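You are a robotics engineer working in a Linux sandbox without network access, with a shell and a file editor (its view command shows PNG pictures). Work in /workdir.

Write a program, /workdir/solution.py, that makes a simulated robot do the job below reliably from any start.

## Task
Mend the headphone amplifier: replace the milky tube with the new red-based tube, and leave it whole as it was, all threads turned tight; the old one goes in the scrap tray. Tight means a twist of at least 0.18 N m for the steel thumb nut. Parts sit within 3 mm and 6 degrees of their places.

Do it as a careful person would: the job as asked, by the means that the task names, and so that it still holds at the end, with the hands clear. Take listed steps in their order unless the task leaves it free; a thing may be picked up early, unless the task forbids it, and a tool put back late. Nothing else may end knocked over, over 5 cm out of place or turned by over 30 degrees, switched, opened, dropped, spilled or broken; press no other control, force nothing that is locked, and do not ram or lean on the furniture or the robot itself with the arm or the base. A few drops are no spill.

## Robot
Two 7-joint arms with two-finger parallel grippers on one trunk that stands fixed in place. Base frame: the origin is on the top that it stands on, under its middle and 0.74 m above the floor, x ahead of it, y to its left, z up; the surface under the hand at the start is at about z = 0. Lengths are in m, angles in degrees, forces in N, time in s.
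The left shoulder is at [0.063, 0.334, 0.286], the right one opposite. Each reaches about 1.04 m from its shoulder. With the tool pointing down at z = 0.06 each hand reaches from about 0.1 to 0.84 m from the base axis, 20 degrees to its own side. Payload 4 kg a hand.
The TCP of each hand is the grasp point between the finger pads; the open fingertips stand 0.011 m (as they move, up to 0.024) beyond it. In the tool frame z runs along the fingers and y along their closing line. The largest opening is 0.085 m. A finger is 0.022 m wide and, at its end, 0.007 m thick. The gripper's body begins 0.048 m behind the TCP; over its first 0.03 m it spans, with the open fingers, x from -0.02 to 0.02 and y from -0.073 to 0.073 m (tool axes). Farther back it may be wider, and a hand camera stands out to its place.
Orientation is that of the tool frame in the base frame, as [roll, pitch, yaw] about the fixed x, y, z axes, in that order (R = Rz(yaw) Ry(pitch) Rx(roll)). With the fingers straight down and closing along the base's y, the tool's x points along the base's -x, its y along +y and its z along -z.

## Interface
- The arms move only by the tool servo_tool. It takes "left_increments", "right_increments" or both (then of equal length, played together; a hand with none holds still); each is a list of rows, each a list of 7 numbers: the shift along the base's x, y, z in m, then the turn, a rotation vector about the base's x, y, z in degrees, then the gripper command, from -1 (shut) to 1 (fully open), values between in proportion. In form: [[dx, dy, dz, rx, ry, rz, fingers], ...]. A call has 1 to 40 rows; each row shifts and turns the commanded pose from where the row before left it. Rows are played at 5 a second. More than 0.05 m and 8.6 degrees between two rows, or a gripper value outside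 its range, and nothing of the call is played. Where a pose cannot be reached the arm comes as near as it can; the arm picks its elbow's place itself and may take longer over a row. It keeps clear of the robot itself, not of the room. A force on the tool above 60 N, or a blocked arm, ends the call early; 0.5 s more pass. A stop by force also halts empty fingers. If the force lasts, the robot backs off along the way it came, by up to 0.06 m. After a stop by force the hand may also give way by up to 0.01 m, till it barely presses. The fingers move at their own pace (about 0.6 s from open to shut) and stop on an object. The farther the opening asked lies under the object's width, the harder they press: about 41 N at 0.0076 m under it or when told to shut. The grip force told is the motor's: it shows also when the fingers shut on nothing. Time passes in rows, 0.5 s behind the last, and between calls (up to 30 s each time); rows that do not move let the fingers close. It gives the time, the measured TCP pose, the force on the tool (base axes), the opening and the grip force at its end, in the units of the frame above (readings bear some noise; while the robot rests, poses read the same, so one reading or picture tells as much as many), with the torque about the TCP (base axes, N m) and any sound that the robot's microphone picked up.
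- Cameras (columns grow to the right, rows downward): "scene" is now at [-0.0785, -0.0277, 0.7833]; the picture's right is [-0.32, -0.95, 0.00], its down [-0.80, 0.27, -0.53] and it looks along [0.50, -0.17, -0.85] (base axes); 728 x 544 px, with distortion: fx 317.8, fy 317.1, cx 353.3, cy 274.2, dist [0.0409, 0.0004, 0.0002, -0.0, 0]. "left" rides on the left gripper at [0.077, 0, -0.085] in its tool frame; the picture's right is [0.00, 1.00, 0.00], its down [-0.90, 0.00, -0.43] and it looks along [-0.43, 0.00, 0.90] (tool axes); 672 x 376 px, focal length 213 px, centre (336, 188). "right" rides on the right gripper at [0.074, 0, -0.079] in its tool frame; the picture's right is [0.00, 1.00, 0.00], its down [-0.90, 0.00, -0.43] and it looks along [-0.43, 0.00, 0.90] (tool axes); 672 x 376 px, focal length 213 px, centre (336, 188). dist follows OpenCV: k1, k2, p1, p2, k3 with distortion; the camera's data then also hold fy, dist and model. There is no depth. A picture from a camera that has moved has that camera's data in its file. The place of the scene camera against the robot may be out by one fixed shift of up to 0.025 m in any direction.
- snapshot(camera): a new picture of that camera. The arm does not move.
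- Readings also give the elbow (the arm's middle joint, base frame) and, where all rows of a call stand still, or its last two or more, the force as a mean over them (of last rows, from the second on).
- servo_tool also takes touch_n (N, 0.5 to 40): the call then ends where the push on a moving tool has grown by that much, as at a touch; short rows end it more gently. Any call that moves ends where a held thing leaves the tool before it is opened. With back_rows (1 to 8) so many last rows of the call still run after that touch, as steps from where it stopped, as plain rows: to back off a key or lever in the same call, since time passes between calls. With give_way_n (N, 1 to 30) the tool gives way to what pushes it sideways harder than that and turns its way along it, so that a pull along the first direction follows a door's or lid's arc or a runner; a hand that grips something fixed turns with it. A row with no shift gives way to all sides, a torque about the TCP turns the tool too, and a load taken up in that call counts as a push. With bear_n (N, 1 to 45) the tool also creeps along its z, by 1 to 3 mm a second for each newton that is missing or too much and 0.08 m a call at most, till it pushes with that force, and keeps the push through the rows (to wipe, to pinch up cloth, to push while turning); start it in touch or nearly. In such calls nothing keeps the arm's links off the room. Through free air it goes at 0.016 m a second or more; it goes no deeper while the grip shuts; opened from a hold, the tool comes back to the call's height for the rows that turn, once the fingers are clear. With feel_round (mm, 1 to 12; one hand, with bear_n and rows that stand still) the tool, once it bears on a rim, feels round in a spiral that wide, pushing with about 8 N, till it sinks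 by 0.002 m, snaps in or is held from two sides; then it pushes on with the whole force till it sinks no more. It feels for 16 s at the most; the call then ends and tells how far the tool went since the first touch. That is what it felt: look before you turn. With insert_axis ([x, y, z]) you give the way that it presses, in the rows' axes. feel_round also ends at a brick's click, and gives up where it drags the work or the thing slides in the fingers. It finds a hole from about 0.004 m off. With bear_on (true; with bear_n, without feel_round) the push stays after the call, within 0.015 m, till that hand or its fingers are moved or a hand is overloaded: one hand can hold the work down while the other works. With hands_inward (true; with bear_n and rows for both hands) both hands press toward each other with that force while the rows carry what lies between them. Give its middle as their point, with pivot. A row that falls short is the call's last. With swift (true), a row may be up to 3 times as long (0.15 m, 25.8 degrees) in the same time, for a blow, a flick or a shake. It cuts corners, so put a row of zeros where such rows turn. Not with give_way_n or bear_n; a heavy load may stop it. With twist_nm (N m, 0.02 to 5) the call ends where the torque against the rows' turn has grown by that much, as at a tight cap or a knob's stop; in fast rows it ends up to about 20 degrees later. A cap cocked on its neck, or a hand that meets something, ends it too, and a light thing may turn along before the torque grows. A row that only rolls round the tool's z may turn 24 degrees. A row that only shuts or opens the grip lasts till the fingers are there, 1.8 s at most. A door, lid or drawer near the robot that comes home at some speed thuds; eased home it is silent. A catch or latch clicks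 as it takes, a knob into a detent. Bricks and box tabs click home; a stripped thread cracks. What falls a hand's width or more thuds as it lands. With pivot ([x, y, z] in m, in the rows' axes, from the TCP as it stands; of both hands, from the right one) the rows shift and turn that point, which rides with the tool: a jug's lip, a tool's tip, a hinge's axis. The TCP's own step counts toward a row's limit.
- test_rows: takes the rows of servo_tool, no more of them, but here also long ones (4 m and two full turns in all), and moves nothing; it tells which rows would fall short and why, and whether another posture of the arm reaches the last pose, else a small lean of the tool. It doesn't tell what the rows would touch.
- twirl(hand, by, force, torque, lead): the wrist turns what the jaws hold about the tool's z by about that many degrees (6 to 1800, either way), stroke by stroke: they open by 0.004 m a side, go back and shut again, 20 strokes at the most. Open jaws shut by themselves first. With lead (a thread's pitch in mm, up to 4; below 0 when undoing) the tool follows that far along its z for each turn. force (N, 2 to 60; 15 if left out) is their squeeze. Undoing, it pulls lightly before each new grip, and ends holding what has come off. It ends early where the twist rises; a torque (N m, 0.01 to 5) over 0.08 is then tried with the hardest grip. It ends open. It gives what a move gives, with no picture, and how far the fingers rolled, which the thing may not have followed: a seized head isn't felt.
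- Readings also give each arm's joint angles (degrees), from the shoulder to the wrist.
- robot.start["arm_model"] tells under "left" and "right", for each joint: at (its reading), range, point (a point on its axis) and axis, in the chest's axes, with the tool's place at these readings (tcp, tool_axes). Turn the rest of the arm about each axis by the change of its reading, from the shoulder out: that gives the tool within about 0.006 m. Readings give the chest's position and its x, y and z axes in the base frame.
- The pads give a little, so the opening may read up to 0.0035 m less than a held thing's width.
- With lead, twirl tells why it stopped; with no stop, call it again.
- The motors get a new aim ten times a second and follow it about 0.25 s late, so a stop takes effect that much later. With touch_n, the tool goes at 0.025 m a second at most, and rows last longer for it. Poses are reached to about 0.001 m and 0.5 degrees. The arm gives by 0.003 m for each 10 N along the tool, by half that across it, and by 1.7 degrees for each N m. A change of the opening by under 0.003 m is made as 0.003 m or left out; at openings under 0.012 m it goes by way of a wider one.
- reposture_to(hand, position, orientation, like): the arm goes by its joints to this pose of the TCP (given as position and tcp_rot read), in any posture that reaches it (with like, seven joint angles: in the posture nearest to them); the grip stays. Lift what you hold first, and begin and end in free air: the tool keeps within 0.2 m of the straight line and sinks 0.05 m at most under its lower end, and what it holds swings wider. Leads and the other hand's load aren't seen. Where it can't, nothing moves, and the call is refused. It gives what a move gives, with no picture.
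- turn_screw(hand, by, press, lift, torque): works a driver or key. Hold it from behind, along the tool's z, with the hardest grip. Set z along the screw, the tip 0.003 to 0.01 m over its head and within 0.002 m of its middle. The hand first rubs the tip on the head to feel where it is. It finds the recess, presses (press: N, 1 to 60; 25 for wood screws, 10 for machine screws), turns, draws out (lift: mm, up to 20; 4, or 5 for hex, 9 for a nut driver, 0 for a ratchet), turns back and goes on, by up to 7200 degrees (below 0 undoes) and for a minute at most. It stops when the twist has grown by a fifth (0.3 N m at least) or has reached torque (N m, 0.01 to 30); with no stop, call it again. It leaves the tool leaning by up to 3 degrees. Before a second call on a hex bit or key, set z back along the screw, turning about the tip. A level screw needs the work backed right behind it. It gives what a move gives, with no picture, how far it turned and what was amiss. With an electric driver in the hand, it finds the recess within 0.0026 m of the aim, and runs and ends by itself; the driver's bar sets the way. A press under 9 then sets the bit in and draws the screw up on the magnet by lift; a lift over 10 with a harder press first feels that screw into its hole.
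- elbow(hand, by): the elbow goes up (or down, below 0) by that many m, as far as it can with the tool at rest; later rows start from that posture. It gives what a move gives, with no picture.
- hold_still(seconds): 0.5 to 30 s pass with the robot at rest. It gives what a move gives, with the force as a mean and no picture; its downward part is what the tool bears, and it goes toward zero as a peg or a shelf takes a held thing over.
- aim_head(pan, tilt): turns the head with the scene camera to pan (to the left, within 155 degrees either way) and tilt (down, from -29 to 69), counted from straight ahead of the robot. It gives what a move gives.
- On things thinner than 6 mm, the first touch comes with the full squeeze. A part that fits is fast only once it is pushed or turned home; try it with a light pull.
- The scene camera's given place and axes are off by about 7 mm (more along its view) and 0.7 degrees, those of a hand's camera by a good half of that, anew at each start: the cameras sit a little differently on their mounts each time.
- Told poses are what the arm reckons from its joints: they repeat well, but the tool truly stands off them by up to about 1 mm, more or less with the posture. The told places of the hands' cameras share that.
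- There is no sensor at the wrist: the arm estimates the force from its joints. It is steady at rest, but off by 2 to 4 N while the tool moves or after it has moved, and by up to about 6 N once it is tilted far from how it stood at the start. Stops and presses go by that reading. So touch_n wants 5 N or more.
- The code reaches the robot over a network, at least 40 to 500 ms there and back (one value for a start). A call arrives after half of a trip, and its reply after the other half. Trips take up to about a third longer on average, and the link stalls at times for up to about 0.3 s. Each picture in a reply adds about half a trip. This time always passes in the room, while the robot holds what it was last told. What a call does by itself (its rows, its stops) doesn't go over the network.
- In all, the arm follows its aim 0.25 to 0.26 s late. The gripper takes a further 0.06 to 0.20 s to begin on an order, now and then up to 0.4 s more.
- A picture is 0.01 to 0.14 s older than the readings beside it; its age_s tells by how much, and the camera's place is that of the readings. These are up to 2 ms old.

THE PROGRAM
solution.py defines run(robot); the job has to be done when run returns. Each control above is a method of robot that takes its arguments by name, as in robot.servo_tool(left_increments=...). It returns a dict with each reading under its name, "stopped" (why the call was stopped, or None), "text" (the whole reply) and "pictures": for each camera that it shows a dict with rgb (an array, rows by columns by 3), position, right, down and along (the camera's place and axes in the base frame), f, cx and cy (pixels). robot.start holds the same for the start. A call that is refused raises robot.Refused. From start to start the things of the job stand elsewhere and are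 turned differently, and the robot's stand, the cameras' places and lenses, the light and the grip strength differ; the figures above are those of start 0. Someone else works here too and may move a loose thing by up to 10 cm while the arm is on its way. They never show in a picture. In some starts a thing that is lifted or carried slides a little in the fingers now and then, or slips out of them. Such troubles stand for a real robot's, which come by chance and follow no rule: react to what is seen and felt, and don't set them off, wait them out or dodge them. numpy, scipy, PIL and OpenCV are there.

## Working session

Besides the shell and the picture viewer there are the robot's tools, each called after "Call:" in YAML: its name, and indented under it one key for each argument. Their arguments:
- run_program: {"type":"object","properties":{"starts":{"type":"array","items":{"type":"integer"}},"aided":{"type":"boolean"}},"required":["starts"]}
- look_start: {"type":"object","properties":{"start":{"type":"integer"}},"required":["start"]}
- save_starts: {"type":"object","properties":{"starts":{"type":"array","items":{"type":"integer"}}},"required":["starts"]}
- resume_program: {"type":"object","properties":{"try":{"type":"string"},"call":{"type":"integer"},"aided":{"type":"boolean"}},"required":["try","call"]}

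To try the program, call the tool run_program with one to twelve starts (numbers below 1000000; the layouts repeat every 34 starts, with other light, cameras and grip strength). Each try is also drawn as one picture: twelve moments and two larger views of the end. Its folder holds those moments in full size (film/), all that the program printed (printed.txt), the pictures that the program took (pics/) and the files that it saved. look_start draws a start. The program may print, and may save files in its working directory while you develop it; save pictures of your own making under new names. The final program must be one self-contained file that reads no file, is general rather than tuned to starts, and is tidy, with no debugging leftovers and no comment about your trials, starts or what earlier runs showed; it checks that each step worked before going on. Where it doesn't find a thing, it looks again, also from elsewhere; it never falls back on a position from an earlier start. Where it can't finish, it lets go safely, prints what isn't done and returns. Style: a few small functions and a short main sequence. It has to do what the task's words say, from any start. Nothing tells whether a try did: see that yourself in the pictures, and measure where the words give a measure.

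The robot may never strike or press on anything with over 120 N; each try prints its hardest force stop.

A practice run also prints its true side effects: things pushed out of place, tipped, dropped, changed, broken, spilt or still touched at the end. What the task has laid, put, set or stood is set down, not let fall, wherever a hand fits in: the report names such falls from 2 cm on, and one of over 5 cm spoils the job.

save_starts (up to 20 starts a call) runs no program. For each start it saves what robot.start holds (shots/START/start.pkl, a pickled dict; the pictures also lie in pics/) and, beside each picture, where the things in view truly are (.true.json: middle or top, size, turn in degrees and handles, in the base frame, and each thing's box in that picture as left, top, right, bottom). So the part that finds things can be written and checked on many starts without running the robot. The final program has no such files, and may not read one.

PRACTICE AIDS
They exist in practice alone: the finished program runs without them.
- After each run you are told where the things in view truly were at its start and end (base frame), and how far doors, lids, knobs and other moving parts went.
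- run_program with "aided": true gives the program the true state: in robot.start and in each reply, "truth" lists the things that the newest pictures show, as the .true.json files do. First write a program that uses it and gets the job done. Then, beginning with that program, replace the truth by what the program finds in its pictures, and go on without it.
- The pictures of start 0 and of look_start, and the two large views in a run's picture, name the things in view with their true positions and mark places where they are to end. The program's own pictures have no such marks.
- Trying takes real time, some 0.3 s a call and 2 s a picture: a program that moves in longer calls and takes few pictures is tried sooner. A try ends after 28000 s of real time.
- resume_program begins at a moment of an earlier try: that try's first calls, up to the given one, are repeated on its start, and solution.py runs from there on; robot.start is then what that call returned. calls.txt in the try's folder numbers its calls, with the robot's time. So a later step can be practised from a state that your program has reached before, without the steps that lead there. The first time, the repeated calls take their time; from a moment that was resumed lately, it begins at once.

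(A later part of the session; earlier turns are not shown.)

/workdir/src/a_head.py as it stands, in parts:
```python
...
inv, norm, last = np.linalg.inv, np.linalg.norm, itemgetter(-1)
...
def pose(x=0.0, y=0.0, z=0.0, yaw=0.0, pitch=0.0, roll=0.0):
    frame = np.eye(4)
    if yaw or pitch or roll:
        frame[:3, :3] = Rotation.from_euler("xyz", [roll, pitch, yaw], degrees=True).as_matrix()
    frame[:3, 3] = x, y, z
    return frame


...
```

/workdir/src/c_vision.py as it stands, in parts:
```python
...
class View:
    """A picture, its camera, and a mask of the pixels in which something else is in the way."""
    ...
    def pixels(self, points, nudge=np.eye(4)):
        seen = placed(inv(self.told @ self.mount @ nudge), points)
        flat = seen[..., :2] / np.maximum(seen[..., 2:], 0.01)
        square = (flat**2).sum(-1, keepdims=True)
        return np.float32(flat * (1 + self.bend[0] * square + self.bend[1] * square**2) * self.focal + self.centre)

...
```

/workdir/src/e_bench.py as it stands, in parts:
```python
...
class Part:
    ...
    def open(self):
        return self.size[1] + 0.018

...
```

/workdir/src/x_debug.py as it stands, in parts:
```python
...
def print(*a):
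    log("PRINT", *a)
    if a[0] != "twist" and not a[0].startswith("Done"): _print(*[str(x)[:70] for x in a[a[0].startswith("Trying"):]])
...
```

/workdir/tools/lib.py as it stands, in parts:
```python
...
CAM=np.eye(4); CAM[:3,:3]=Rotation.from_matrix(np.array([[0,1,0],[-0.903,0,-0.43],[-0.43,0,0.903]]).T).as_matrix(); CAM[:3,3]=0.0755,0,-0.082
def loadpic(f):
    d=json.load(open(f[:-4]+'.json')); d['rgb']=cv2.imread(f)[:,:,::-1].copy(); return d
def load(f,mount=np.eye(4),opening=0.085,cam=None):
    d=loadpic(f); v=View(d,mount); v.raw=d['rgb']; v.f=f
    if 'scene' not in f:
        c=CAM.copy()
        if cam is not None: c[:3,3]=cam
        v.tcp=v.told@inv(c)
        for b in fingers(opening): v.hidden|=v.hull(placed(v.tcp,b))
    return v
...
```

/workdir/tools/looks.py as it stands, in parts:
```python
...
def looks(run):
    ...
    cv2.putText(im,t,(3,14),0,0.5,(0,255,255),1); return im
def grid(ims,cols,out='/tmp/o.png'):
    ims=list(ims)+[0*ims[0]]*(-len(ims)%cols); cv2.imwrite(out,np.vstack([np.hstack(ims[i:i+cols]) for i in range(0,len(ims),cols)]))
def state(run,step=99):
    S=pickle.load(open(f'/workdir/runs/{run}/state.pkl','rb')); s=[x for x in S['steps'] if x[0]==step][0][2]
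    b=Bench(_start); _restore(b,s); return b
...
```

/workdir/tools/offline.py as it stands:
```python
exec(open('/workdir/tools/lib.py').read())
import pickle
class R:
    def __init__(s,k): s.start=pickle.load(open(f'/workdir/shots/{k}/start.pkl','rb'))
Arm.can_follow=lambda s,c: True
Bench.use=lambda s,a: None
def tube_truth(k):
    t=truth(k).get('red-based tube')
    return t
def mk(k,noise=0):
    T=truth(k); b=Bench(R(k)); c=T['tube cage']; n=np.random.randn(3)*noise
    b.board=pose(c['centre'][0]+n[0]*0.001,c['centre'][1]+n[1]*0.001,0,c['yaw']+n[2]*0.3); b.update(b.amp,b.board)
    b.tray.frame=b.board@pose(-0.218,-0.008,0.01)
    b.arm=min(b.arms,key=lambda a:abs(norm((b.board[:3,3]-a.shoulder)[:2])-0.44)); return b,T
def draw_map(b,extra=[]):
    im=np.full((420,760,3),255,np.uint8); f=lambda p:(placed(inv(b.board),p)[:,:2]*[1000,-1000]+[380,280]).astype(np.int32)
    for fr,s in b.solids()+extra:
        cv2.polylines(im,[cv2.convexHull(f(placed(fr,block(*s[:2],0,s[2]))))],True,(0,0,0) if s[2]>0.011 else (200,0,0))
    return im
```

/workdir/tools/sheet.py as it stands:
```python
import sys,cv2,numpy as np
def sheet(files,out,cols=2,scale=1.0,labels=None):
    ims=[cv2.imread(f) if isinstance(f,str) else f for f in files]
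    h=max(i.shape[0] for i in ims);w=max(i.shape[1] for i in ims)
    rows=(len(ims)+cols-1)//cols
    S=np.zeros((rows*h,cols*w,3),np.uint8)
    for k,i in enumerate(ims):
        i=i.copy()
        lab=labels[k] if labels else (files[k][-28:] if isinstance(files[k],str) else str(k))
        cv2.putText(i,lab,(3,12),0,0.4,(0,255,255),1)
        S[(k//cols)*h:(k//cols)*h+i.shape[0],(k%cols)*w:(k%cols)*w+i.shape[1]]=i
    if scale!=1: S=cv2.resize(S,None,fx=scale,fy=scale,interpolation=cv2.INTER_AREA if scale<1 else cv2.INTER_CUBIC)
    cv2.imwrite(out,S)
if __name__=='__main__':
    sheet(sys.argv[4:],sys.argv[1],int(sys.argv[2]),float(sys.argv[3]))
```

View /workdir/runs/063_start106/film.png

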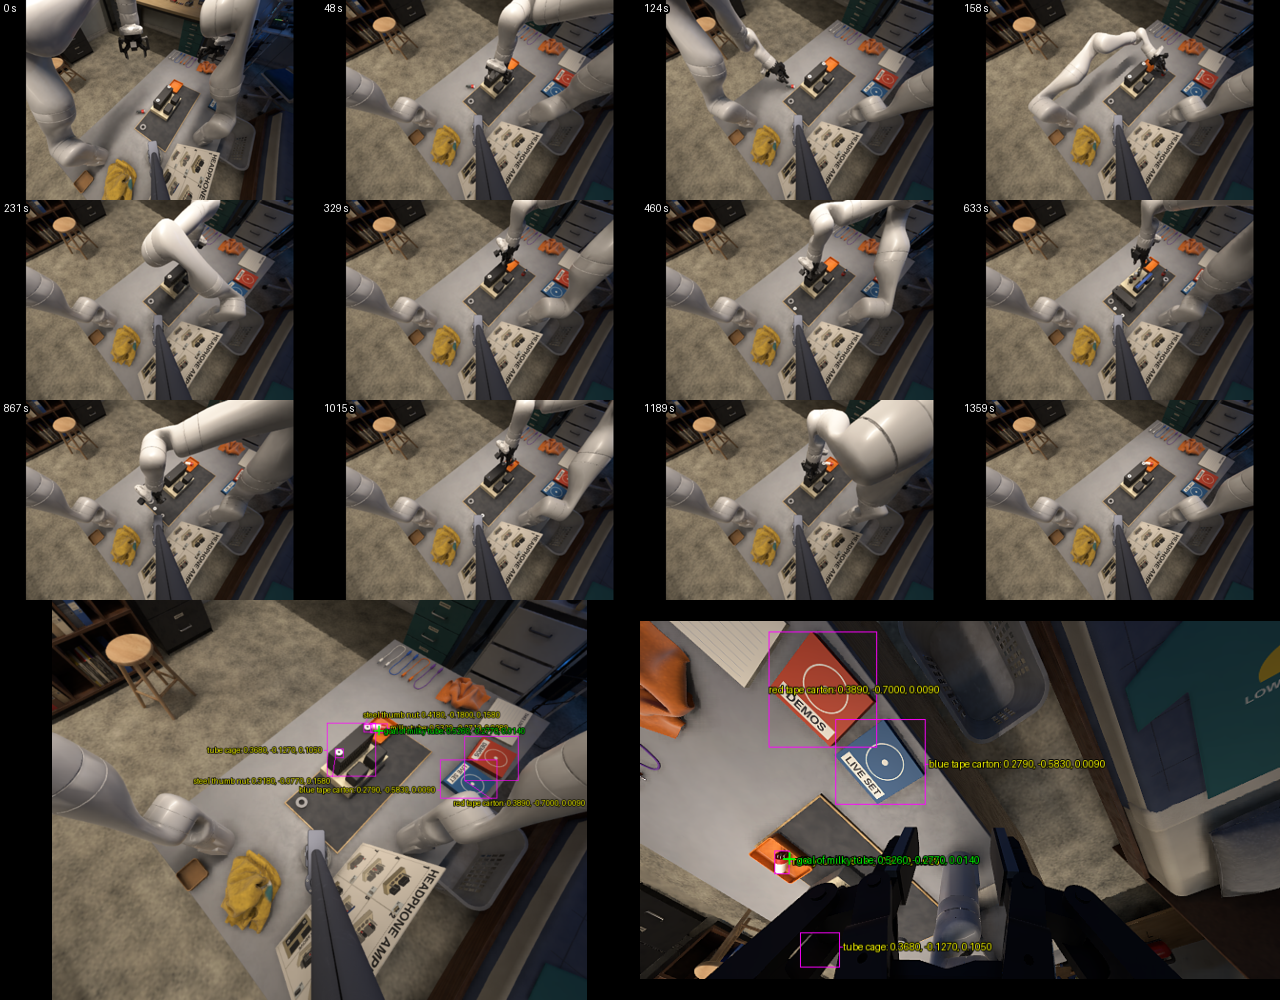

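```bash
cd /workdir && head -5 runs/063_start96/calls.txt; tail -3 runs/063_start96/calls.txt; ls runs/063_start96/pics | grep png | tr '\n' ' '; echo; cat runs/063_start96/pics/$(ls runs/063_start96/pics | grep json | tail -1); for s in $(seq 96 107); do echo -n "$s:$(ls runs/063_start$s/pics | grep -c png) "; done; echo; python3 - <<'E'
exec(open('/workdir/tools/looks.py').read())
print([(L.n,L.where[-2:], [a['load'] for a in L.state['arms'].values() if a['load']]) for L in looks('057_start90')][-48:])
E
```

```text
1 8.3 s reposture_to
2 16.5 s reposture_to
3 16.8 s snapshot
4 17.2 s snapshot
5 18.8 s aim_head
584 1130.5 s elbow
585 1132.9 s servo_tool
586 1138.0 s reposture_to
000_left.png 000_right.png 000_scene.png 005_left.png 006_right.png 008_scene.png 013_right.png 017_right.png 021_right.png 024_right.png 029_right.png 035_right.png 047_right.png 052_right.png 058_right.png 062_right.png 128_right.png 132_right.png 136_right.png 200_right.png 205_right.png 208_right.png 220_right.png 225_right.png 227_right.png 236_right.png 240_right.png 242_right.png 256_right.png 261_right.png 265_right.png 267_right.png 283_right.png 284_right.png 291_right.png 295_right.png 297_right.png 302_right.png 307_right.png 311_right.png 315_right.png 318_right.png 323_right.png 329_right.png 336_right.png 338_right.png 343_right.png 347_right.png 353_right.png 358_right.png 361_right.png 366_right.png 370_right.png 374_right.png 377_right.png 383_right.png 388_right.png 390_right.png 393_right.png 397_right.png 400_right.png 406_right.png 411_right.png 414_right.png 419_right.png 424_right.png 432_right.png 513_right.png 517_right.png 520_right.png 526_right.png 535_right.png 
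{"position": [0.3429, -0.1498, 0.3115], "right": [-0.9431, -0.3325, 0.0006], "down": [-0.3001, 0.852, 0.4289], "along": [-0.1431, 0.4044, -0.9033], "f": 213.2, "cx": 336.0, "cy": 188.0, "age_s": 0.044}96:72 97:69 98:72 99:72 100:72 101:75 102:72 103:75 104:78 105:72 106:74 107:73 
[(24, ['take', 'locate'], []), (25, ['arrived', 'locate'], []), (26, ['take', 'locate'], []), (27, ['take', 'locate'], []), (28, ['arrived', 'locate'], []), (29, ['find', 'locate'], []), (30, ['take', 'locate'], []), (31, ['take', 'locate'], []), (32, ['arrived', 'locate'], []), (33, ['arrived', 'locate'], []), (34, ['find', 'locate'], []), (35, ['take', 'locate'], []), (36, ['take', 'locate'], []), (37, ['transfer', 'bring'], ['new tube']), (38, ['put_in', 'line_up'], ['new tube']), (39, ['put_in', 'line_up'], ['new tube']), (40, ['arrived', 'locate'], []), (41, ['take', 'locate'], []), (42, ['take', 'locate'], []), (43, ['transfer', 'bring'], ['shield']), (44, ['put_in', 'line_up'], ['shield']), (45, ['put_in', 'line_up'], ['shield']), (46, ['arrived', 'locate'], []), (47, ['take', 'locate'], []), (48, ['take', 'locate'], []), (49, ['transfer', 'bring'], ['retainer bar']), (50, ['put_in', 'line_up'], ['retainer bar']), (51, ['put_in', 'line_up'], ['retainer bar']), (52, ['arrived', 'locate'], []), (53, ['take', 'locate'], []), (54, ['take', 'locate'], []), (55, ['transfer', 'bring'], ['cage']), (56, ['put_in', 'line_up'], ['cage']), (57, ['put_in', 'line_up'], ['cage']), (58, ['arrived', 'locate'], []), (59, ['take', 'locate'], []), (60, ['take', 'locate'], []), (61, ['arrived', 'locate'], []), (62, ['take', 'locate'], []), (63, ['take', 'locate'], []), (64, ['transfer', 'bring'], ['left thumb nut']), (65, ['start_thread', 'line_up'], ['left thumb nut']), (66, ['arrived', 'locate'], []), (67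, ['take', 'locate'], []), (68, ['take', 'locate'], []), (69, ['transfer', 'bring'], ['right thumb nut']), (70, ['start_thread', 'line_up'], ['right thumb nut']), (71, ['arrived', 'locate'], [])]
```

```bash
cd /workdir && cat > tools/inner.py <<'E'
"""Contact sheet: the pictures taken just after the tube, shield, bar and cage went in, and after the last nut caught."""
exec(open('/workdir/tools/lib.py').read())
run,starts=sys.argv[1],[int(s) for s in sys.argv[2:]]
AMP={'A':(0.366,-0.129),'B':(0.183,-0.1),'C':(0.233,0.25)}
rows=[]
for s in starts:
    k='A' if s%34 in (0,4,7,8,13,19,20,25,28) else 'C' if s%34 in (2,10,15,21) else 'B'
    files=sorted([f for f in glob.glob(f'/workdir/runs/{run}_start{s}/pics/*.png') if 'scene' not in f],key=lambda f:int(f.split('/')[-1].split('_')[0]))
    tcps=[]
    for f in files:
        d=json.load(open(f[:-4]+'.json')); T=pose(*d['position']); T[:3,:3]=np.transpose([d[q] for q in ('right','down','along')]); tcps.append(T@inv(CAM))
    over=[norm(T[:2,3]-AMP[k])<0.03 for T in tcps]
    ends=[i for i in range(len(files)) if over[i] and (i+1==len(files) or not over[i+1])][-4:]+[len(files)-1]
    tiles=[]
    for j,i in enumerate(ends):
        d=loadpic(files[i]); v=View(d); p=v.pixels(np.array([[*AMP[k],0.11]]))[0]; w=(110,110,190,230,260)[j]
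        im=cv2.resize(cv2.getRectSubPix(d['rgb'][:,:,::-1].copy(),(w,w*3//4),(float(p[0]),float(p[1]))),(160,120),interpolation=cv2.INTER_CUBIC)
        tiles.append(im)
    cv2.putText(tiles[0],str(s),(3,14),0,0.5,(0,255,255),1); rows.append(np.hstack(tiles))
rows+=[0*rows[0]]*(len(rows)%2)
cv2.imwrite('/tmp/o.png',np.vstack([np.hstack(rows[i:i+2]) for i in range(0,len(rows),2)]))
E
python3 tools/inner.py 063 $(seq 96 107)
```

```text
(no output)
```

View /tmp/o.png

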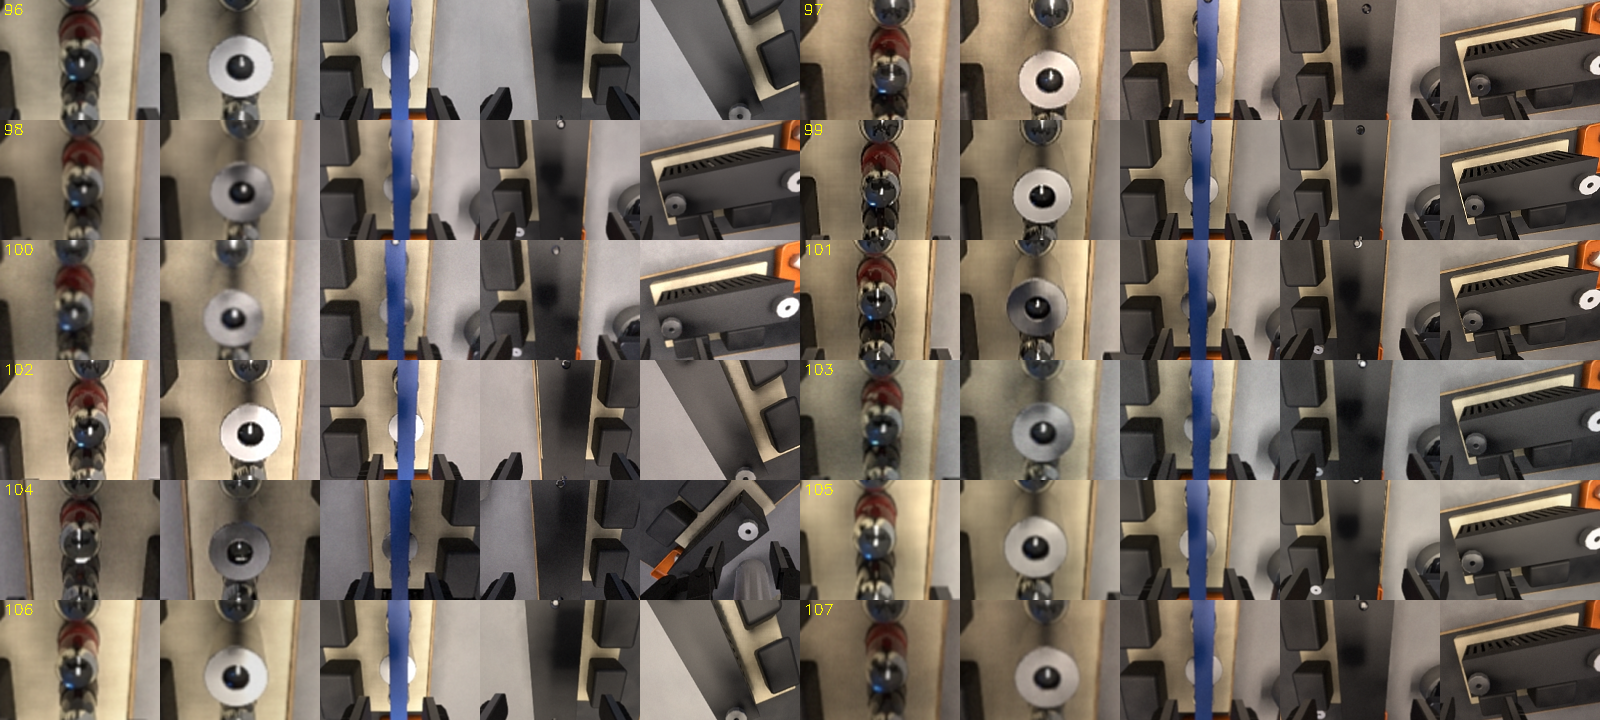

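Call:
run_program:
  starts: [108,109,110,111,112,113,114,115,116,117,118]
  aided: false

```text
start 108: the program ran to its end; ended at 1063 s after 566 calls; force stops 0; side effects: none; picture: runs/064_start108/film.png
truly, at the start (base frame, m): tube shield middle [0.183, -0.1, 0.097], turned -90.0 degrees; tube cage middle [0.183, -0.1, 0.105], turned -90.0 degrees; output tube middle [0.183, -0.058, 0.096], turned -90.0 degrees; red-based tube middle [0.153, -0.272, 0.024], turned -12.0 degrees; steel thumb nut middle [0.183, -0.028, 0.158], turned -90.0 degrees; steel thumb nut middle [0.183, -0.172, 0.158], turned -90.0 degrees; scrap top [0.175, 0.118, 0.014], turned -90.0 degrees; amp leaflet middle [0.52, -0.5, 0.133], turned -89.0 degrees; blue tape carton middle [0.565, 0.16, 0.009], turned -93.0 degrees; yellow band t-shirt middle [0.273, -0.665, 0.035], its own corners (two of the hem, then the upper outer ends) [[0.193, -0.659, 0.002], [0.272, -0.639, 0.001], [0.291, -0.763, 0.001], [0.213, -0.592, 0.003]], the middle of its top edge [0.366, -0.717, 0.002], 18% lying open; headphone amplifier middle [0.215, -0.1, 0.085], turned -90.0 degrees
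truly, at the end (base frame, m): tube shield middle [0.181, -0.1, 0.097], turned -89.0 degrees; tube cage middle [0.181, -0.1, 0.105], turned -91.0 degrees; steel thumb nut middle [0.181, -0.028, 0.158], turned -92.0 degrees; steel thumb nut middle [0.181, -0.172, 0.158], turned 84.0 degrees; milky tube middle [0.174, 0.115, 0.028], turned -17.0 degrees; scrap top [0.175, 0.118, 0.014], turned -90.0 degrees; headphone amplifier middle [0.213, -0.1, 0.085], turned -90.0 degrees; black project board middle [0.26, -0.1, 0.011], turned -90.0 degrees; scrap tray middle [0.175, 0.118, 0.023], turned -90.0 degrees; yellow band t-shirt middle [0.273, -0.665, 0.035], its own corners (two of the hem, then the upper outer ends) [[0.193, -0.659, 0.002], [0.272, -0.639, 0.001], [0.291, -0.763, 0.001], [0.213, -0.592, 0.003]], the middle of its top edge [0.366, -0.717, 0.002], 18% lying open; small brown tray middle [0.098, -0.768, 0.009], turned -90.0 degrees
Done: the new tube is in, both thumb nuts are tight and the milky tube lies in the scrap tray.

start 109: the program ran to its end; ended at 1370 s after 669 calls; force stops 0; side effects: none; picture: runs/064_start109/film.png
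truly, at the start (base frame, m): tube shield middle [0.366, -0.129, 0.097], turned 135.0 degrees; tube cage middle [0.366, -0.129, 0.105], turned 135.0 degrees; red-based tube middle [0.325, 0.055, 0.014], turned -40.0 degrees; steel thumb nut middle [0.416, -0.18, 0.158], turned 135.0 degrees; steel thumb nut middle [0.315, -0.078, 0.158], turned 135.0 degrees; scrap top [0.525, -0.278, 0.014], turned 135.0 degrees; headphone amplifier middle [0.343, -0.152, 0.085], turned 135.0 degrees; black project board middle [0.311, -0.184, 0.011], turned 135.0 degrees
truly, at the end (base frame, m): tube cage middle [0.366, -0.131, 0.105], turned 134.0 degrees; red-based tube middle [0.365, -0.131, 0.096], turned 28.0 degrees; steel thumb nut middle [0.415, -0.183, 0.158], turned -65.0 degrees; steel thumb nut middle [0.315, -0.08, 0.158], turned -98.0 degrees; milky tube middle [0.529, -0.275, 0.028], turned -160.0 degrees; scrap top [0.526, -0.278, 0.014], turned 135.0 degrees; blue tape carton middle [0.279, -0.583, 0.009], turned 132.0 degrees; red tape carton middle [0.389, -0.7, 0.009], turned 139.0 degrees
Trying again: the right thumb nut slipped out of the fingers
Done: the new tube is in, both thumb nuts are tight and the milky tube lies in the scrap tray.

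start 110: the program ran to its end; ended at 1284 s after 594 calls; force stops 0; side effects: none; picture: runs/064_start110/film.png
truly, at the start (base frame, m): tube shield middle [0.366, -0.129, 0.097], turned 135.0 degrees; tube cage middle [0.366, -0.129, 0.105], turned 135.0 degrees; output tube middle [0.395, -0.159, 0.096], turned 135.0 degrees; red-based tube middle [0.3, 0.051, 0.018], turned -2.0 degrees; steel thumb nut middle [0.417, -0.18, 0.158], turned 135.0 degrees; steel thumb nut middle [0.315, -0.078, 0.158], turned 135.0 degrees; scrap top [0.525, -0.278, 0.014], turned 135.0 degrees; scrap tray middle [0.525, -0.278, 0.023], turned 135.0 degrees; headphone amplifier middle [0.343, -0.152, 0.085], turned 135.0 degrees; black project board middle [0.311, -0.184, 0.011], turned 135.0 degrees
truly, at the end (base frame, m): tube cage middle [0.368, -0.132, 0.105], turned 134.0 degrees; red-based tube middle [0.367, -0.131, 0.096], turned -159.0 degrees; steel thumb nut middle [0.417, -0.183, 0.158], turned 98.0 degrees; steel thumb nut middle [0.317, -0.079, 0.158], turned 60.0 degrees; milky tube middle [0.534, -0.279, 0.028], turned -161.0 degrees; scrap top [0.526, -0.278, 0.014], turned 135.0 degrees; blue tape carton middle [0.279, -0.583, 0.009], turned 132.0 degrees; red tape carton middle [0.389, -0.7, 0.009], turned 139.0 degrees
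Done: the new tube is in, both thumb nuts are tight and the milky tube lies in the scrap tray.

start 111: the program ran to its end; ended at 1116 s after 562 calls; force stops 0; side effects: none; picture: runs/064_start111/film.png
truly, at the start (base frame, m): tube shield middle [0.183, -0.1, 0.097], turned -90.0 degrees; tube cage middle [0.183, -0.1, 0.105], turned -90.0 degrees; red-based tube middle [0.122, -0.243, 0.021], turned 140.0 degrees; steel thumb nut middle [0.183, -0.028, 0.158], turned -90.0 degrees; steel thumb nut middle [0.183, -0.172, 0.158], turned -90.0 degrees; scrap top [0.175, 0.118, 0.014], turned -90.0 degrees; amp leaflet middle [0.534, -0.557, 0.133], turned -93.0 degrees; yellow band t-shirt middle [0.273, -0.665, 0.035], its own corners (two of the hem, then the upper outer ends) [[0.193, -0.659, 0.002], [0.272, -0.639, 0.001], [0.291, -0.763, 0.001], [0.213, -0.592, 0.003]], the middle of its top edge [0.366, -0.717, 0.002], 18% lying open; blue tape carton middle [0.565, 0.16, 0.009], turned -93.0 degrees
truly, at the end (base frame, m): tube shield middle [0.183, -0.097, 0.097], turned -91.0 degrees; tube cage middle [0.184, -0.097, 0.105], turned -92.0 degrees; output tube middle [0.184, -0.055, 0.096], turned -91.0 degrees; steel thumb nut middle [0.185, -0.025, 0.158], turned -96.0 degrees; steel thumb nut middle [0.182, -0.169, 0.158], turned 78.0 degrees; milky tube middle [0.159, 0.117, 0.028], turned -28.0 degrees; scrap top [0.175, 0.118, 0.014], turned -90.0 degrees; yellow band t-shirt middle [0.273, -0.665, 0.035], its own corners (two of the hem, then the upper outer ends) [[0.193, -0.659, 0.002], [0.272, -0.639, 0.001], [0.291, -0.763, 0.001], [0.213, -0.592, 0.003]], the middle of its top edge [0.366, -0.717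, 0.002], 18% lying open; small brown tray middle [0.098, -0.768, 0.009], turned -90.0 degrees; blue patch plug middle [0.02, 0.607, 0.006], turned 0.0 degrees; orange patch lead middle [0.07, 0.563, 0.003]; blue patch plug middle [-0.02, 0.607, 0.006], turned 0.0 degrees; blue patch lead middle [0.0, 0.507, 0.003]; orange patch plug middle [0.05, 0.463, 0.006], turned 0.0 degrees; orange cloth middle [0.31, 0.534, 0.018], its own corners [[0.297, 0.542, 0.001], [0.24, 0.448, 0.002], [0.333, 0.529, 0.003], [0.354, 0.663, -0.001]], 29% lying open; white patch lead middle [-0.07, 0.562, 0.003]
Done: the new tube is in, both thumb nuts are tight and the milky tube lies in the scrap tray.

start 112: the program ran to its end; ended at 1045 s after 549 calls; force stops 0; side effects: none; picture: runs/064_start112/film.png
truly, at the start (base frame, m): tube shield middle [0.233, 0.25, 0.097], turned -90.0 degrees; tube cage middle [0.233, 0.25, 0.105], turned -90.0 degrees; output tube middle [0.233, 0.292, 0.096], turned -90.0 degrees; output tube middle [0.233, 0.208, 0.096], turned -90.0 degrees; red-based tube middle [0.074, -0.073, 0.014], turned -141.0 degrees; steel thumb nut middle [0.233, 0.322, 0.158], turned -90.0 degrees; steel thumb nut middle [0.233, 0.178, 0.158], turned -90.0 degrees; scrap top [0.225, 0.468, 0.014], turned -90.0 degrees; headphone amplifier middle [0.265, 0.25, 0.085], turned -90.0 degrees; black project board middle [0.31, 0.25, 0.011], turned -90.0 degrees; amp leaflet middle [0.593, -0.15, 0.133], turned -90.0 degrees; scrap tray middle [0.225, 0.468, 0.023], turned -90.0 degrees
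truly, at the end (base frame, m): tube shield middle [0.231, 0.25, 0.097], turned -90.0 degrees; retainer bar middle [0.231, 0.25, 0.142], turned -90.0 degrees; tube cage middle [0.232, 0.249, 0.105], turned -90.0 degrees; output tube middle [0.231, 0.292, 0.096], turned -90.0 degrees; output tube middle [0.232, 0.208, 0.096], turned -90.0 degrees; red-based tube middle [0.232, 0.25, 0.096], turned -83.0 degrees; steel thumb nut middle [0.231, 0.322, 0.158], turned 175.0 degrees; steel thumb nut middle [0.232, 0.178, 0.158], turned -69.0 degrees; milky tube middle [0.229, 0.465, 0.028], turned -163.0 degrees; scrap top [0.225, 0.468, 0.014], turned -90.0 degrees; orange patch plug middle [0.14, 0.813, 0.006], turned 0.0 degrees; orange patch plug middle [0.1, 0.813, 0.006], turned 0.0 degrees; white patch plug middle [0.0, 0.813, 0.006], turned 0.0 degrees; scrap tray middle [0.225, 0.468, 0.023], turned -90.0 degrees; blue patch lead middle [0.05, 0.857, 0.003]; purple patch lead middle [0.19, 0.858, 0.003]
Done: the new tube is in, both thumb nuts are tight and the milky tube lies in the scrap tray.

start 113: the program ran to its end; ended at 1055 s after 543 calls; force stops 0; side effects: none; picture: runs/064_start113/film.png
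truly, at the start (base frame, m): tube shield middle [0.183, -0.1, 0.097], turned -90.0 degrees; tube cage middle [0.183, -0.1, 0.105], turned -90.0 degrees; output tube middle [0.183, -0.058, 0.096], turned -90.0 degrees; red-based tube middle [0.216, -0.37, 0.024], turned -70.0 degrees; steel thumb nut middle [0.183, -0.028, 0.158], turned -90.0 degrees; steel thumb nut middle [0.183, -0.172, 0.158], turned -90.0 degrees; scrap top [0.175, 0.118, 0.014], turned -90.0 degrees; amp leaflet middle [0.53, -0.491, 0.133], turned -92.0 degrees; yellow band t-shirt middle [0.273, -0.665, 0.035], its own corners (two of the hem, then the upper outer ends) [[0.193, -0.659, 0.002], [0.272, -0.639, 0.001], [0.291, -0.763, 0.001], [0.213, -0.592, 0.003]], the middle of its top edge [0.366, -0.717, 0.002], 18% lying open; headphone amplifier middle [0.215, -0.1, 0.085], turned -90.0 degrees; blue tape carton middle [0.565, 0.16, 0.009], turned -93.0 degrees; black project board middle [0.26, -0.1, 0.011], turned -90.0 degrees
truly, at the end (base frame, m): tube shield middle [0.184, -0.099, 0.097], turned -91.0 degrees; tube cage middle [0.184, -0.098, 0.105], turned -91.0 degrees; output tube middle [0.184, -0.056, 0.096], turned -91.0 degrees; steel thumb nut middle [0.185, -0.026, 0.158], turned -109.0 degrees; steel thumb nut middle [0.182, -0.17, 0.158], turned 51.0 degrees; milky tube middle [0.169, 0.109, 0.028], turned -7.0 degrees; scrap top [0.176, 0.118, 0.014], turned -90.0 degrees; yellow band t-shirt middle [0.273, -0.665, 0.035], its own corners (two of the hem, then the upper outer ends) [[0.193, -0.659, 0.002], [0.272, -0.639, 0.001], [0.291, -0.763, 0.001], [0.213, -0.592, 0.003]], the middle of its top edge [0.366, -0.717, 0.002], 18% lying open; small brown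 tray middle [0.098, -0.768, 0.009], turned -90.0 degrees; blue patch plug middle [0.02, 0.607, 0.006], turned 0.0 degrees; orange patch lead middle [0.07, 0.563, 0.003]; blue patch plug middle [-0.02, 0.607, 0.006], turned 0.0 degrees; blue patch lead middle [0.0, 0.507, 0.003]; orange patch plug middle [0.05, 0.463, 0.006], turned 0.0 degrees; orange cloth middle [0.31, 0.534, 0.018], its own corners [[0.297, 0.542, 0.001], [0.24, 0.448, 0.002], [0.333, 0.529, 0.003], [0.354, 0.663, -0.001]], 29% lying open; white patch lead middle [-0.07, 0.562, 0.003]
Done: the new tube is in, both thumb nuts are tight and the milky tube lies in the scrap tray.

start 114: the program ran to its end; ended at 1147 s after 520 calls; force stops 0; side effects: none; picture: runs/064_start114/film.png
truly, at the start (base frame, m): tube shield middle [0.183, -0.1, 0.097], turned -90.0 degrees; tube cage middle [0.183, -0.1, 0.105], turned -90.0 degrees; red-based tube middle [0.191, -0.301, 0.024], turned -2.0 degrees; steel thumb nut middle [0.183, -0.028, 0.158], turned -90.0 degrees; steel thumb nut middle [0.183, -0.172, 0.158], turned -90.0 degrees; scrap top [0.175, 0.118, 0.014], turned -90.0 degrees; amp leaflet middle [0.53, -0.487, 0.133], turned -91.0 degrees; blue tape carton middle [0.565, 0.16, 0.009], turned -93.0 degrees; headphone amplifier middle [0.215, -0.1, 0.085], turned -90.0 degrees; yellow band t-shirt middle [0.273, -0.665, 0.035], its own corners (two of the hem, then the upper outer ends) [[0.193, -0.659, 0.002], [0.272, -0.639, 0.001], [0.291, -0.763, 0.001], [0.213, -0.592, 0.003]], the middle of its top edge [0.366, -0.717, 0.002], 18% lying open; black project board middle [0.26, -0.1, 0.011], turned -90.0 degrees
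truly, at the end (base frame, m): tube shield middle [0.182, -0.096, 0.097], turned -91.0 degrees; tube cage middle [0.182, -0.096, 0.105], turned -91.0 degrees; steel thumb nut middle [0.182, -0.025, 0.158], turned -126.0 degrees; steel thumb nut middle [0.181, -0.169, 0.158], turned 80.0 degrees; milky tube middle [0.16, 0.118, 0.028], turned -30.0 degrees; scrap top [0.176, 0.119, 0.014], turned -90.0 degrees; yellow band t-shirt middle [0.273, -0.665, 0.035], its own corners (two of the hem, then the upper outer ends) [[0.193, -0.659, 0.002], [0.272, -0.639, 0.001], [0.291, -0.763, 0.001], [0.213, -0.592, 0.003]], the middle of its top edge [0.366, -0.717, 0.002], 18% lying open; blue patch plug middle [0.02, 0.607, 0.006], turned 0.0 degrees; small brown tray middle [0.098, -0.768, 0.009], turned -90.0 degrees; orange patch lead middle [0.07, 0.563, 0.003]; blue patch plug middle [-0.02, 0.607, 0.006], turned 0.0 degrees; blue patch lead middle [0.0, 0.507, 0.003]; orange patch plug middle [0.05, 0.463, 0.006], turned 0.0 degrees; orange cloth middle [0.31, 0.534, 0.018], its own corners [[0.297, 0.542, 0.001], [0.24, 0.448, 0.002], [0.333, 0.529, 0.003], [0.354, 0.663, -0.001]], 29% lying open; white patch lead middle [-0.07, 0.562, 0.003]; white patch plug middle [-0.05, 0.463, 0.006], turned 0.0 degrees
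Done: the new tube is in, both thumb nuts are tight and the milky tube lies in the scrap tray.

start 115: the program ran to its end; ended at 1303 s after 665 calls; force stops 0; side effects: none; picture: runs/064_start115/film.png
truly, at the start (base frame, m): tube shield middle [0.366, -0.129, 0.097], turned 135.0 degrees; tube cage middle [0.366, -0.129, 0.105], turned 135.0 degrees; red-based tube middle [0.28, 0.097, 0.014], turned -97.0 degrees; steel thumb nut middle [0.417, -0.18, 0.158], turned 135.0 degrees; steel thumb nut middle [0.315, -0.078, 0.158], turned 135.0 degrees; scrap top [0.525, -0.278, 0.014], turned 135.0 degrees; headphone amplifier middle [0.343, -0.152, 0.085], turned 135.0 degrees; scrap tray middle [0.525, -0.278, 0.023], turned 135.0 degrees; black project board middle [0.311, -0.184, 0.011], turned 135.0 degrees
truly, at the end (base frame, m): tube cage middle [0.369, -0.13, 0.105], turned 133.0 degrees; red-based tube middle [0.368, -0.13, 0.096], turned 68.0 degrees; steel thumb nut middle [0.418, -0.183, 0.158], turned -79.0 degrees; steel thumb nut middle [0.319, -0.078, 0.158], turned 101.0 degrees; milky tube middle [0.535, -0.277, 0.028], turned -163.0 degrees; scrap top [0.526, -0.278, 0.014], turned 135.0 degrees; blue tape carton middle [0.279, -0.583, 0.009], turned 132.0 degrees; red tape carton middle [0.389, -0.7, 0.009], turned 139.0 degrees
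Trying again: the new tube does not go into its place
Done: the new tube is in, both thumb nuts are tight and the milky tube lies in the scrap tray.

start 116: the program ran to its end; ended at 1061 s after 550 calls; force stops 0; side effects: none; picture: runs/064_start116/film.png
truly, at the start (base frame, m): tube shield middle [0.183, -0.1, 0.097], turned -90.0 degrees; tube cage middle [0.183, -0.1, 0.105], turned -90.0 degrees; output tube middle [0.183, -0.058, 0.096], turned -90.0 degrees; red-based tube middle [0.072, -0.226, 0.014], turned -111.0 degrees; steel thumb nut middle [0.183, -0.028, 0.158], turned -90.0 degrees; steel thumb nut middle [0.183, -0.172, 0.158], turned -90.0 degrees; scrap top [0.175, 0.118, 0.014], turned -90.0 degrees; blue tape carton middle [0.565, 0.16, 0.009], turned -93.0 degrees; headphone amplifier middle [0.215, -0.1, 0.085], turned -90.0 degrees; amp leaflet middle [0.532, -0.565, 0.133], turned -91.0 degrees; black project board middle [0.26, -0.1, 0.011], turned -90.0 degrees
truly, at the end (base frame, m): tube shield middle [0.183, -0.099, 0.097], turned -90.0 degrees; tube cage middle [0.184, -0.099, 0.105], turned -90.0 degrees; output tube middle [0.183, -0.057, 0.096], turned -90.0 degrees; output tube middle [0.183, -0.141, 0.096], turned -90.0 degrees; steel thumb nut middle [0.184, -0.027, 0.158], turned -128.0 degrees; steel thumb nut middle [0.182, -0.171, 0.158], turned 80.0 degrees; milky tube middle [0.173, 0.106, 0.028], turned 136.0 degrees; scrap top [0.175, 0.118, 0.014], turned -90.0 degrees; yellow band t-shirt middle [0.273, -0.665, 0.035], its own corners (two of the hem, then the upper outer ends) [[0.193, -0.659, 0.002], [0.272, -0.639, 0.001], [0.291, -0.763, 0.001], [0.213, -0.592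, 0.003]], the middle of its top edge [0.366, -0.717, 0.002], 18% lying open; blue patch plug middle [0.02, 0.607, 0.006], turned 0.0 degrees; small brown tray middle [0.098, -0.768, 0.009], turned -90.0 degrees; orange patch lead middle [0.07, 0.563, 0.003]; blue patch plug middle [-0.02, 0.607, 0.006], turned 0.0 degrees; blue patch lead middle [0.0, 0.507, 0.003]; orange patch plug middle [0.05, 0.463, 0.006], turned 0.0 degrees; orange cloth middle [0.31, 0.534, 0.018], its own corners [[0.297, 0.542, 0.001], [0.24, 0.448, 0.002], [0.333, 0.529, 0.003], [0.354, 0.663, -0.001]], 29% lying open
Done: the new tube is in, both thumb nuts are tight and the milky tube lies in the scrap tray.

start 117: the program ran to its end; ended at 1275 s after 567 calls; force stops 0; side effects: none; picture: runs/064_start117/film.png
truly, at the start (base frame, m): tube shield middle [0.233, 0.25, 0.097], turned -90.0 degrees; tube cage middle [0.233, 0.25, 0.105], turned -90.0 degrees; red-based tube middle [0.205, 0.041, 0.024], turned 134.0 degrees; steel thumb nut middle [0.233, 0.322, 0.158], turned -90.0 degrees; steel thumb nut middle [0.233, 0.178, 0.158], turned -90.0 degrees; scrap top [0.225, 0.468, 0.014], turned -90.0 degrees; amp leaflet middle [0.566, -0.043, 0.133], turned -90.0 degrees; headphone amplifier middle [0.265, 0.25, 0.085], turned -90.0 degrees; scrap tray middle [0.225, 0.468, 0.023], turned -90.0 degrees; black project board middle [0.31, 0.25, 0.011], turned -90.0 degrees
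truly, at the end (base frame, m): tube shield middle [0.231, 0.253, 0.097], turned -90.0 degrees; retainer bar middle [0.232, 0.253, 0.142], turned -90.0 degrees; tube cage middle [0.232, 0.253, 0.105], turned -90.0 degrees; steel thumb nut middle [0.232, 0.324, 0.158], turned -96.0 degrees; steel thumb nut middle [0.231, 0.18, 0.158], turned 79.0 degrees; milky tube middle [0.217, 0.481, 0.028], turned 41.0 degrees; scrap top [0.225, 0.469, 0.014], turned -90.0 degrees; orange patch plug middle [0.1, 0.813, 0.006], turned 0.0 degrees; orange patch plug middle [0.14, 0.813, 0.006], turned 0.0 degrees; white patch plug middle [0.0, 0.813, 0.006], turned 0.0 degrees; scrap tray middle [0.225, 0.469, 0.023], turned -90.0 degrees; blue patch lead middle [0.05, 0.857, 0.003]; white patch plug middle [-0.04, 0.813, 0.006], turned 0.0 degrees; small brown tray middle [0.148, -0.418, 0.009], turned -90.0 degrees; orange patch lead middle [0.12, 0.913, 0.003]
Done: the new tube is in, both thumb nuts are tight and the milky tube lies in the scrap tray.

start 118: the program ran to its end; ended at 1141 s after 583 calls; force stops 0; side effects: none; picture: runs/064_start118/film.png
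truly, at the start (base frame, m): tube shield middle [0.183, -0.1, 0.097], turned -90.0 degrees; tube cage middle [0.183, -0.1, 0.105], turned -90.0 degrees; red-based tube middle [0.169, -0.298, 0.024], turned 6.0 degrees; steel thumb nut middle [0.183, -0.028, 0.158], turned -90.0 degrees; steel thumb nut middle [0.183, -0.172, 0.158], turned -90.0 degrees; scrap top [0.175, 0.118, 0.014], turned -90.0 degrees; headphone amplifier middle [0.215, -0.1, 0.085], turned -90.0 degrees; black project board middle [0.26, -0.1, 0.011], turned -90.0 degrees; blue tape carton middle [0.565, 0.16, 0.009], turned -93.0 degrees; amp leaflet middle [0.525, -0.576, 0.133], turned -92.0 degrees
truly, at the end (base frame, m): tube shield middle [0.183, -0.099, 0.097], turned -91.0 degrees; tube cage middle [0.183, -0.1, 0.105], turned -91.0 degrees; steel thumb nut middle [0.184, -0.028, 0.158], turned -94.0 degrees; steel thumb nut middle [0.183, -0.172, 0.158], turned 81.0 degrees; milky tube middle [0.17, 0.117, 0.028], turned -25.0 degrees; scrap top [0.175, 0.117, 0.014], turned -90.0 degrees; yellow band t-shirt middle [0.273, -0.665, 0.035], its own corners (two of the hem, then the upper outer ends) [[0.193, -0.659, 0.002], [0.272, -0.639, 0.001], [0.291, -0.763, 0.001], [0.213, -0.592, 0.003]], the middle of its top edge [0.366, -0.717, 0.002], 18% lying open; small brown tray middle [0.098, -0.768, 0.009], turned -90.0 degrees; blue patch plug middle [0.02, 0.607, 0.006], turned 0.0 degrees; orange patch lead middle [0.07, 0.563, 0.003]; blue patch plug middle [-0.02, 0.607, 0.006], turned 0.0 degrees; blue patch lead middle [0.0, 0.507, 0.003]; orange patch plug middle [0.05, 0.463, 0.006], turned 0.0 degrees; orange cloth middle [0.31, 0.534, 0.018], its own corners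 [[0.297, 0.542, 0.001], [0.24, 0.448, 0.002], [0.333, 0.529, 0.003], [0.354, 0.663, -0.001]], 29% lying open; white patch lead middle [-0.07, 0.562, 0.003]; white patch plug middle [-0.05, 0.463, 0.006], turned 0.0 degrees
Trying again: the fingers missed the new tube
Done: the new tube is in, both thumb nuts are tight and the milky tube lies in the scrap tray.
```

```bash
cd /workdir && cmp solution.py old/solution_063.py && echo same && python3 tools/inner.py 064 $(seq 108 118) && ls runs/064_start115/pics | grep png | tr '\n' ' ' | sed 's/_right.png//g; s/_left.png/L/g'
```

```text
same
000L 000 000_scene.png 005L 006 008_scene.png 013 017 021 024 029 034 047 052 058 061 141 147 149 206 211 216 230 234 237 247 250 252 264 270 274 276 288 289 294 298 300 308 312 318 323 327 334 341 349 353 357 361 365 370 375 379 383 397 402 404 411 415 419 425 431 433 438 442 447 455 458 463 466 470 473 481 485 487 490 494 500 505 510 512 515 521 530 541 623 626 632 637 644 
```

View /tmp/o.png

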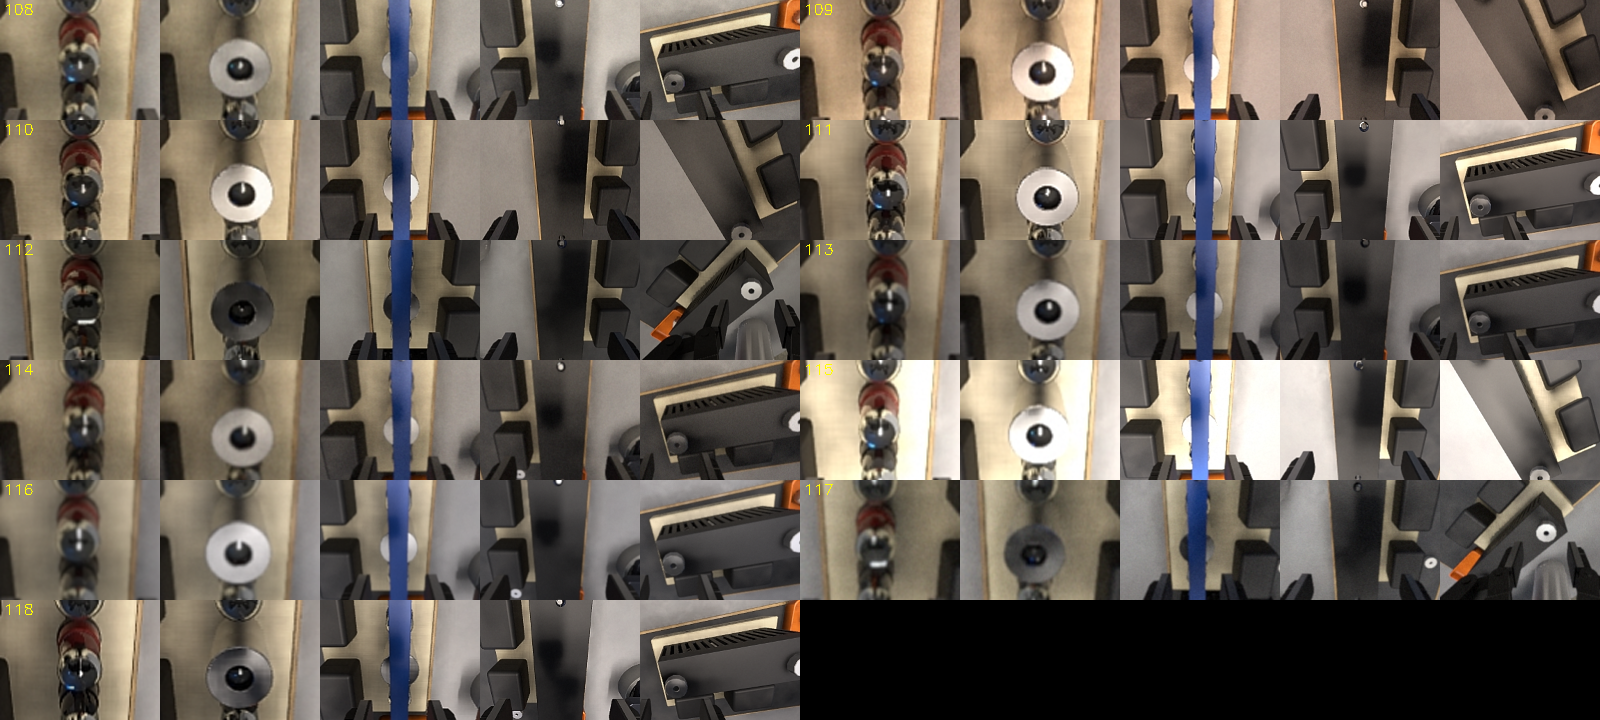

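```bash
cd /workdir && python3 - <<'E'
exec(open('/workdir/tools/lib.py').read())
tiles=[]
for n in (318,323,327,334,341,349,353,365,383,404,431,433,438,442,447):
    f=f'/workdir/runs/064_start115/pics/{n}_right.png'; d=loadpic(f)
    T=pose(*d['position']); T[:3,:3]=np.transpose([d[q] for q in ('right','down','along')]); t=T@inv(CAM)
    im=cv2.resize(d['rgb'][110:270,256:416,::-1],(240,240),interpolation=cv2.INTER_CUBIC)
    cv2.putText(im,f'{n} {t[0,3]*1000:.0f} {t[1,3]*1000:.0f} {t[2,3]*1000:.0f}',(3,14),0,0.5,(255,0,255),1); tiles.append(im)
cv2.imwrite('/tmp/o.png',np.vstack([np.hstack(tiles[i:i+5]) for i in range(0,15,5)]))
E
```

```text
(no output)
```

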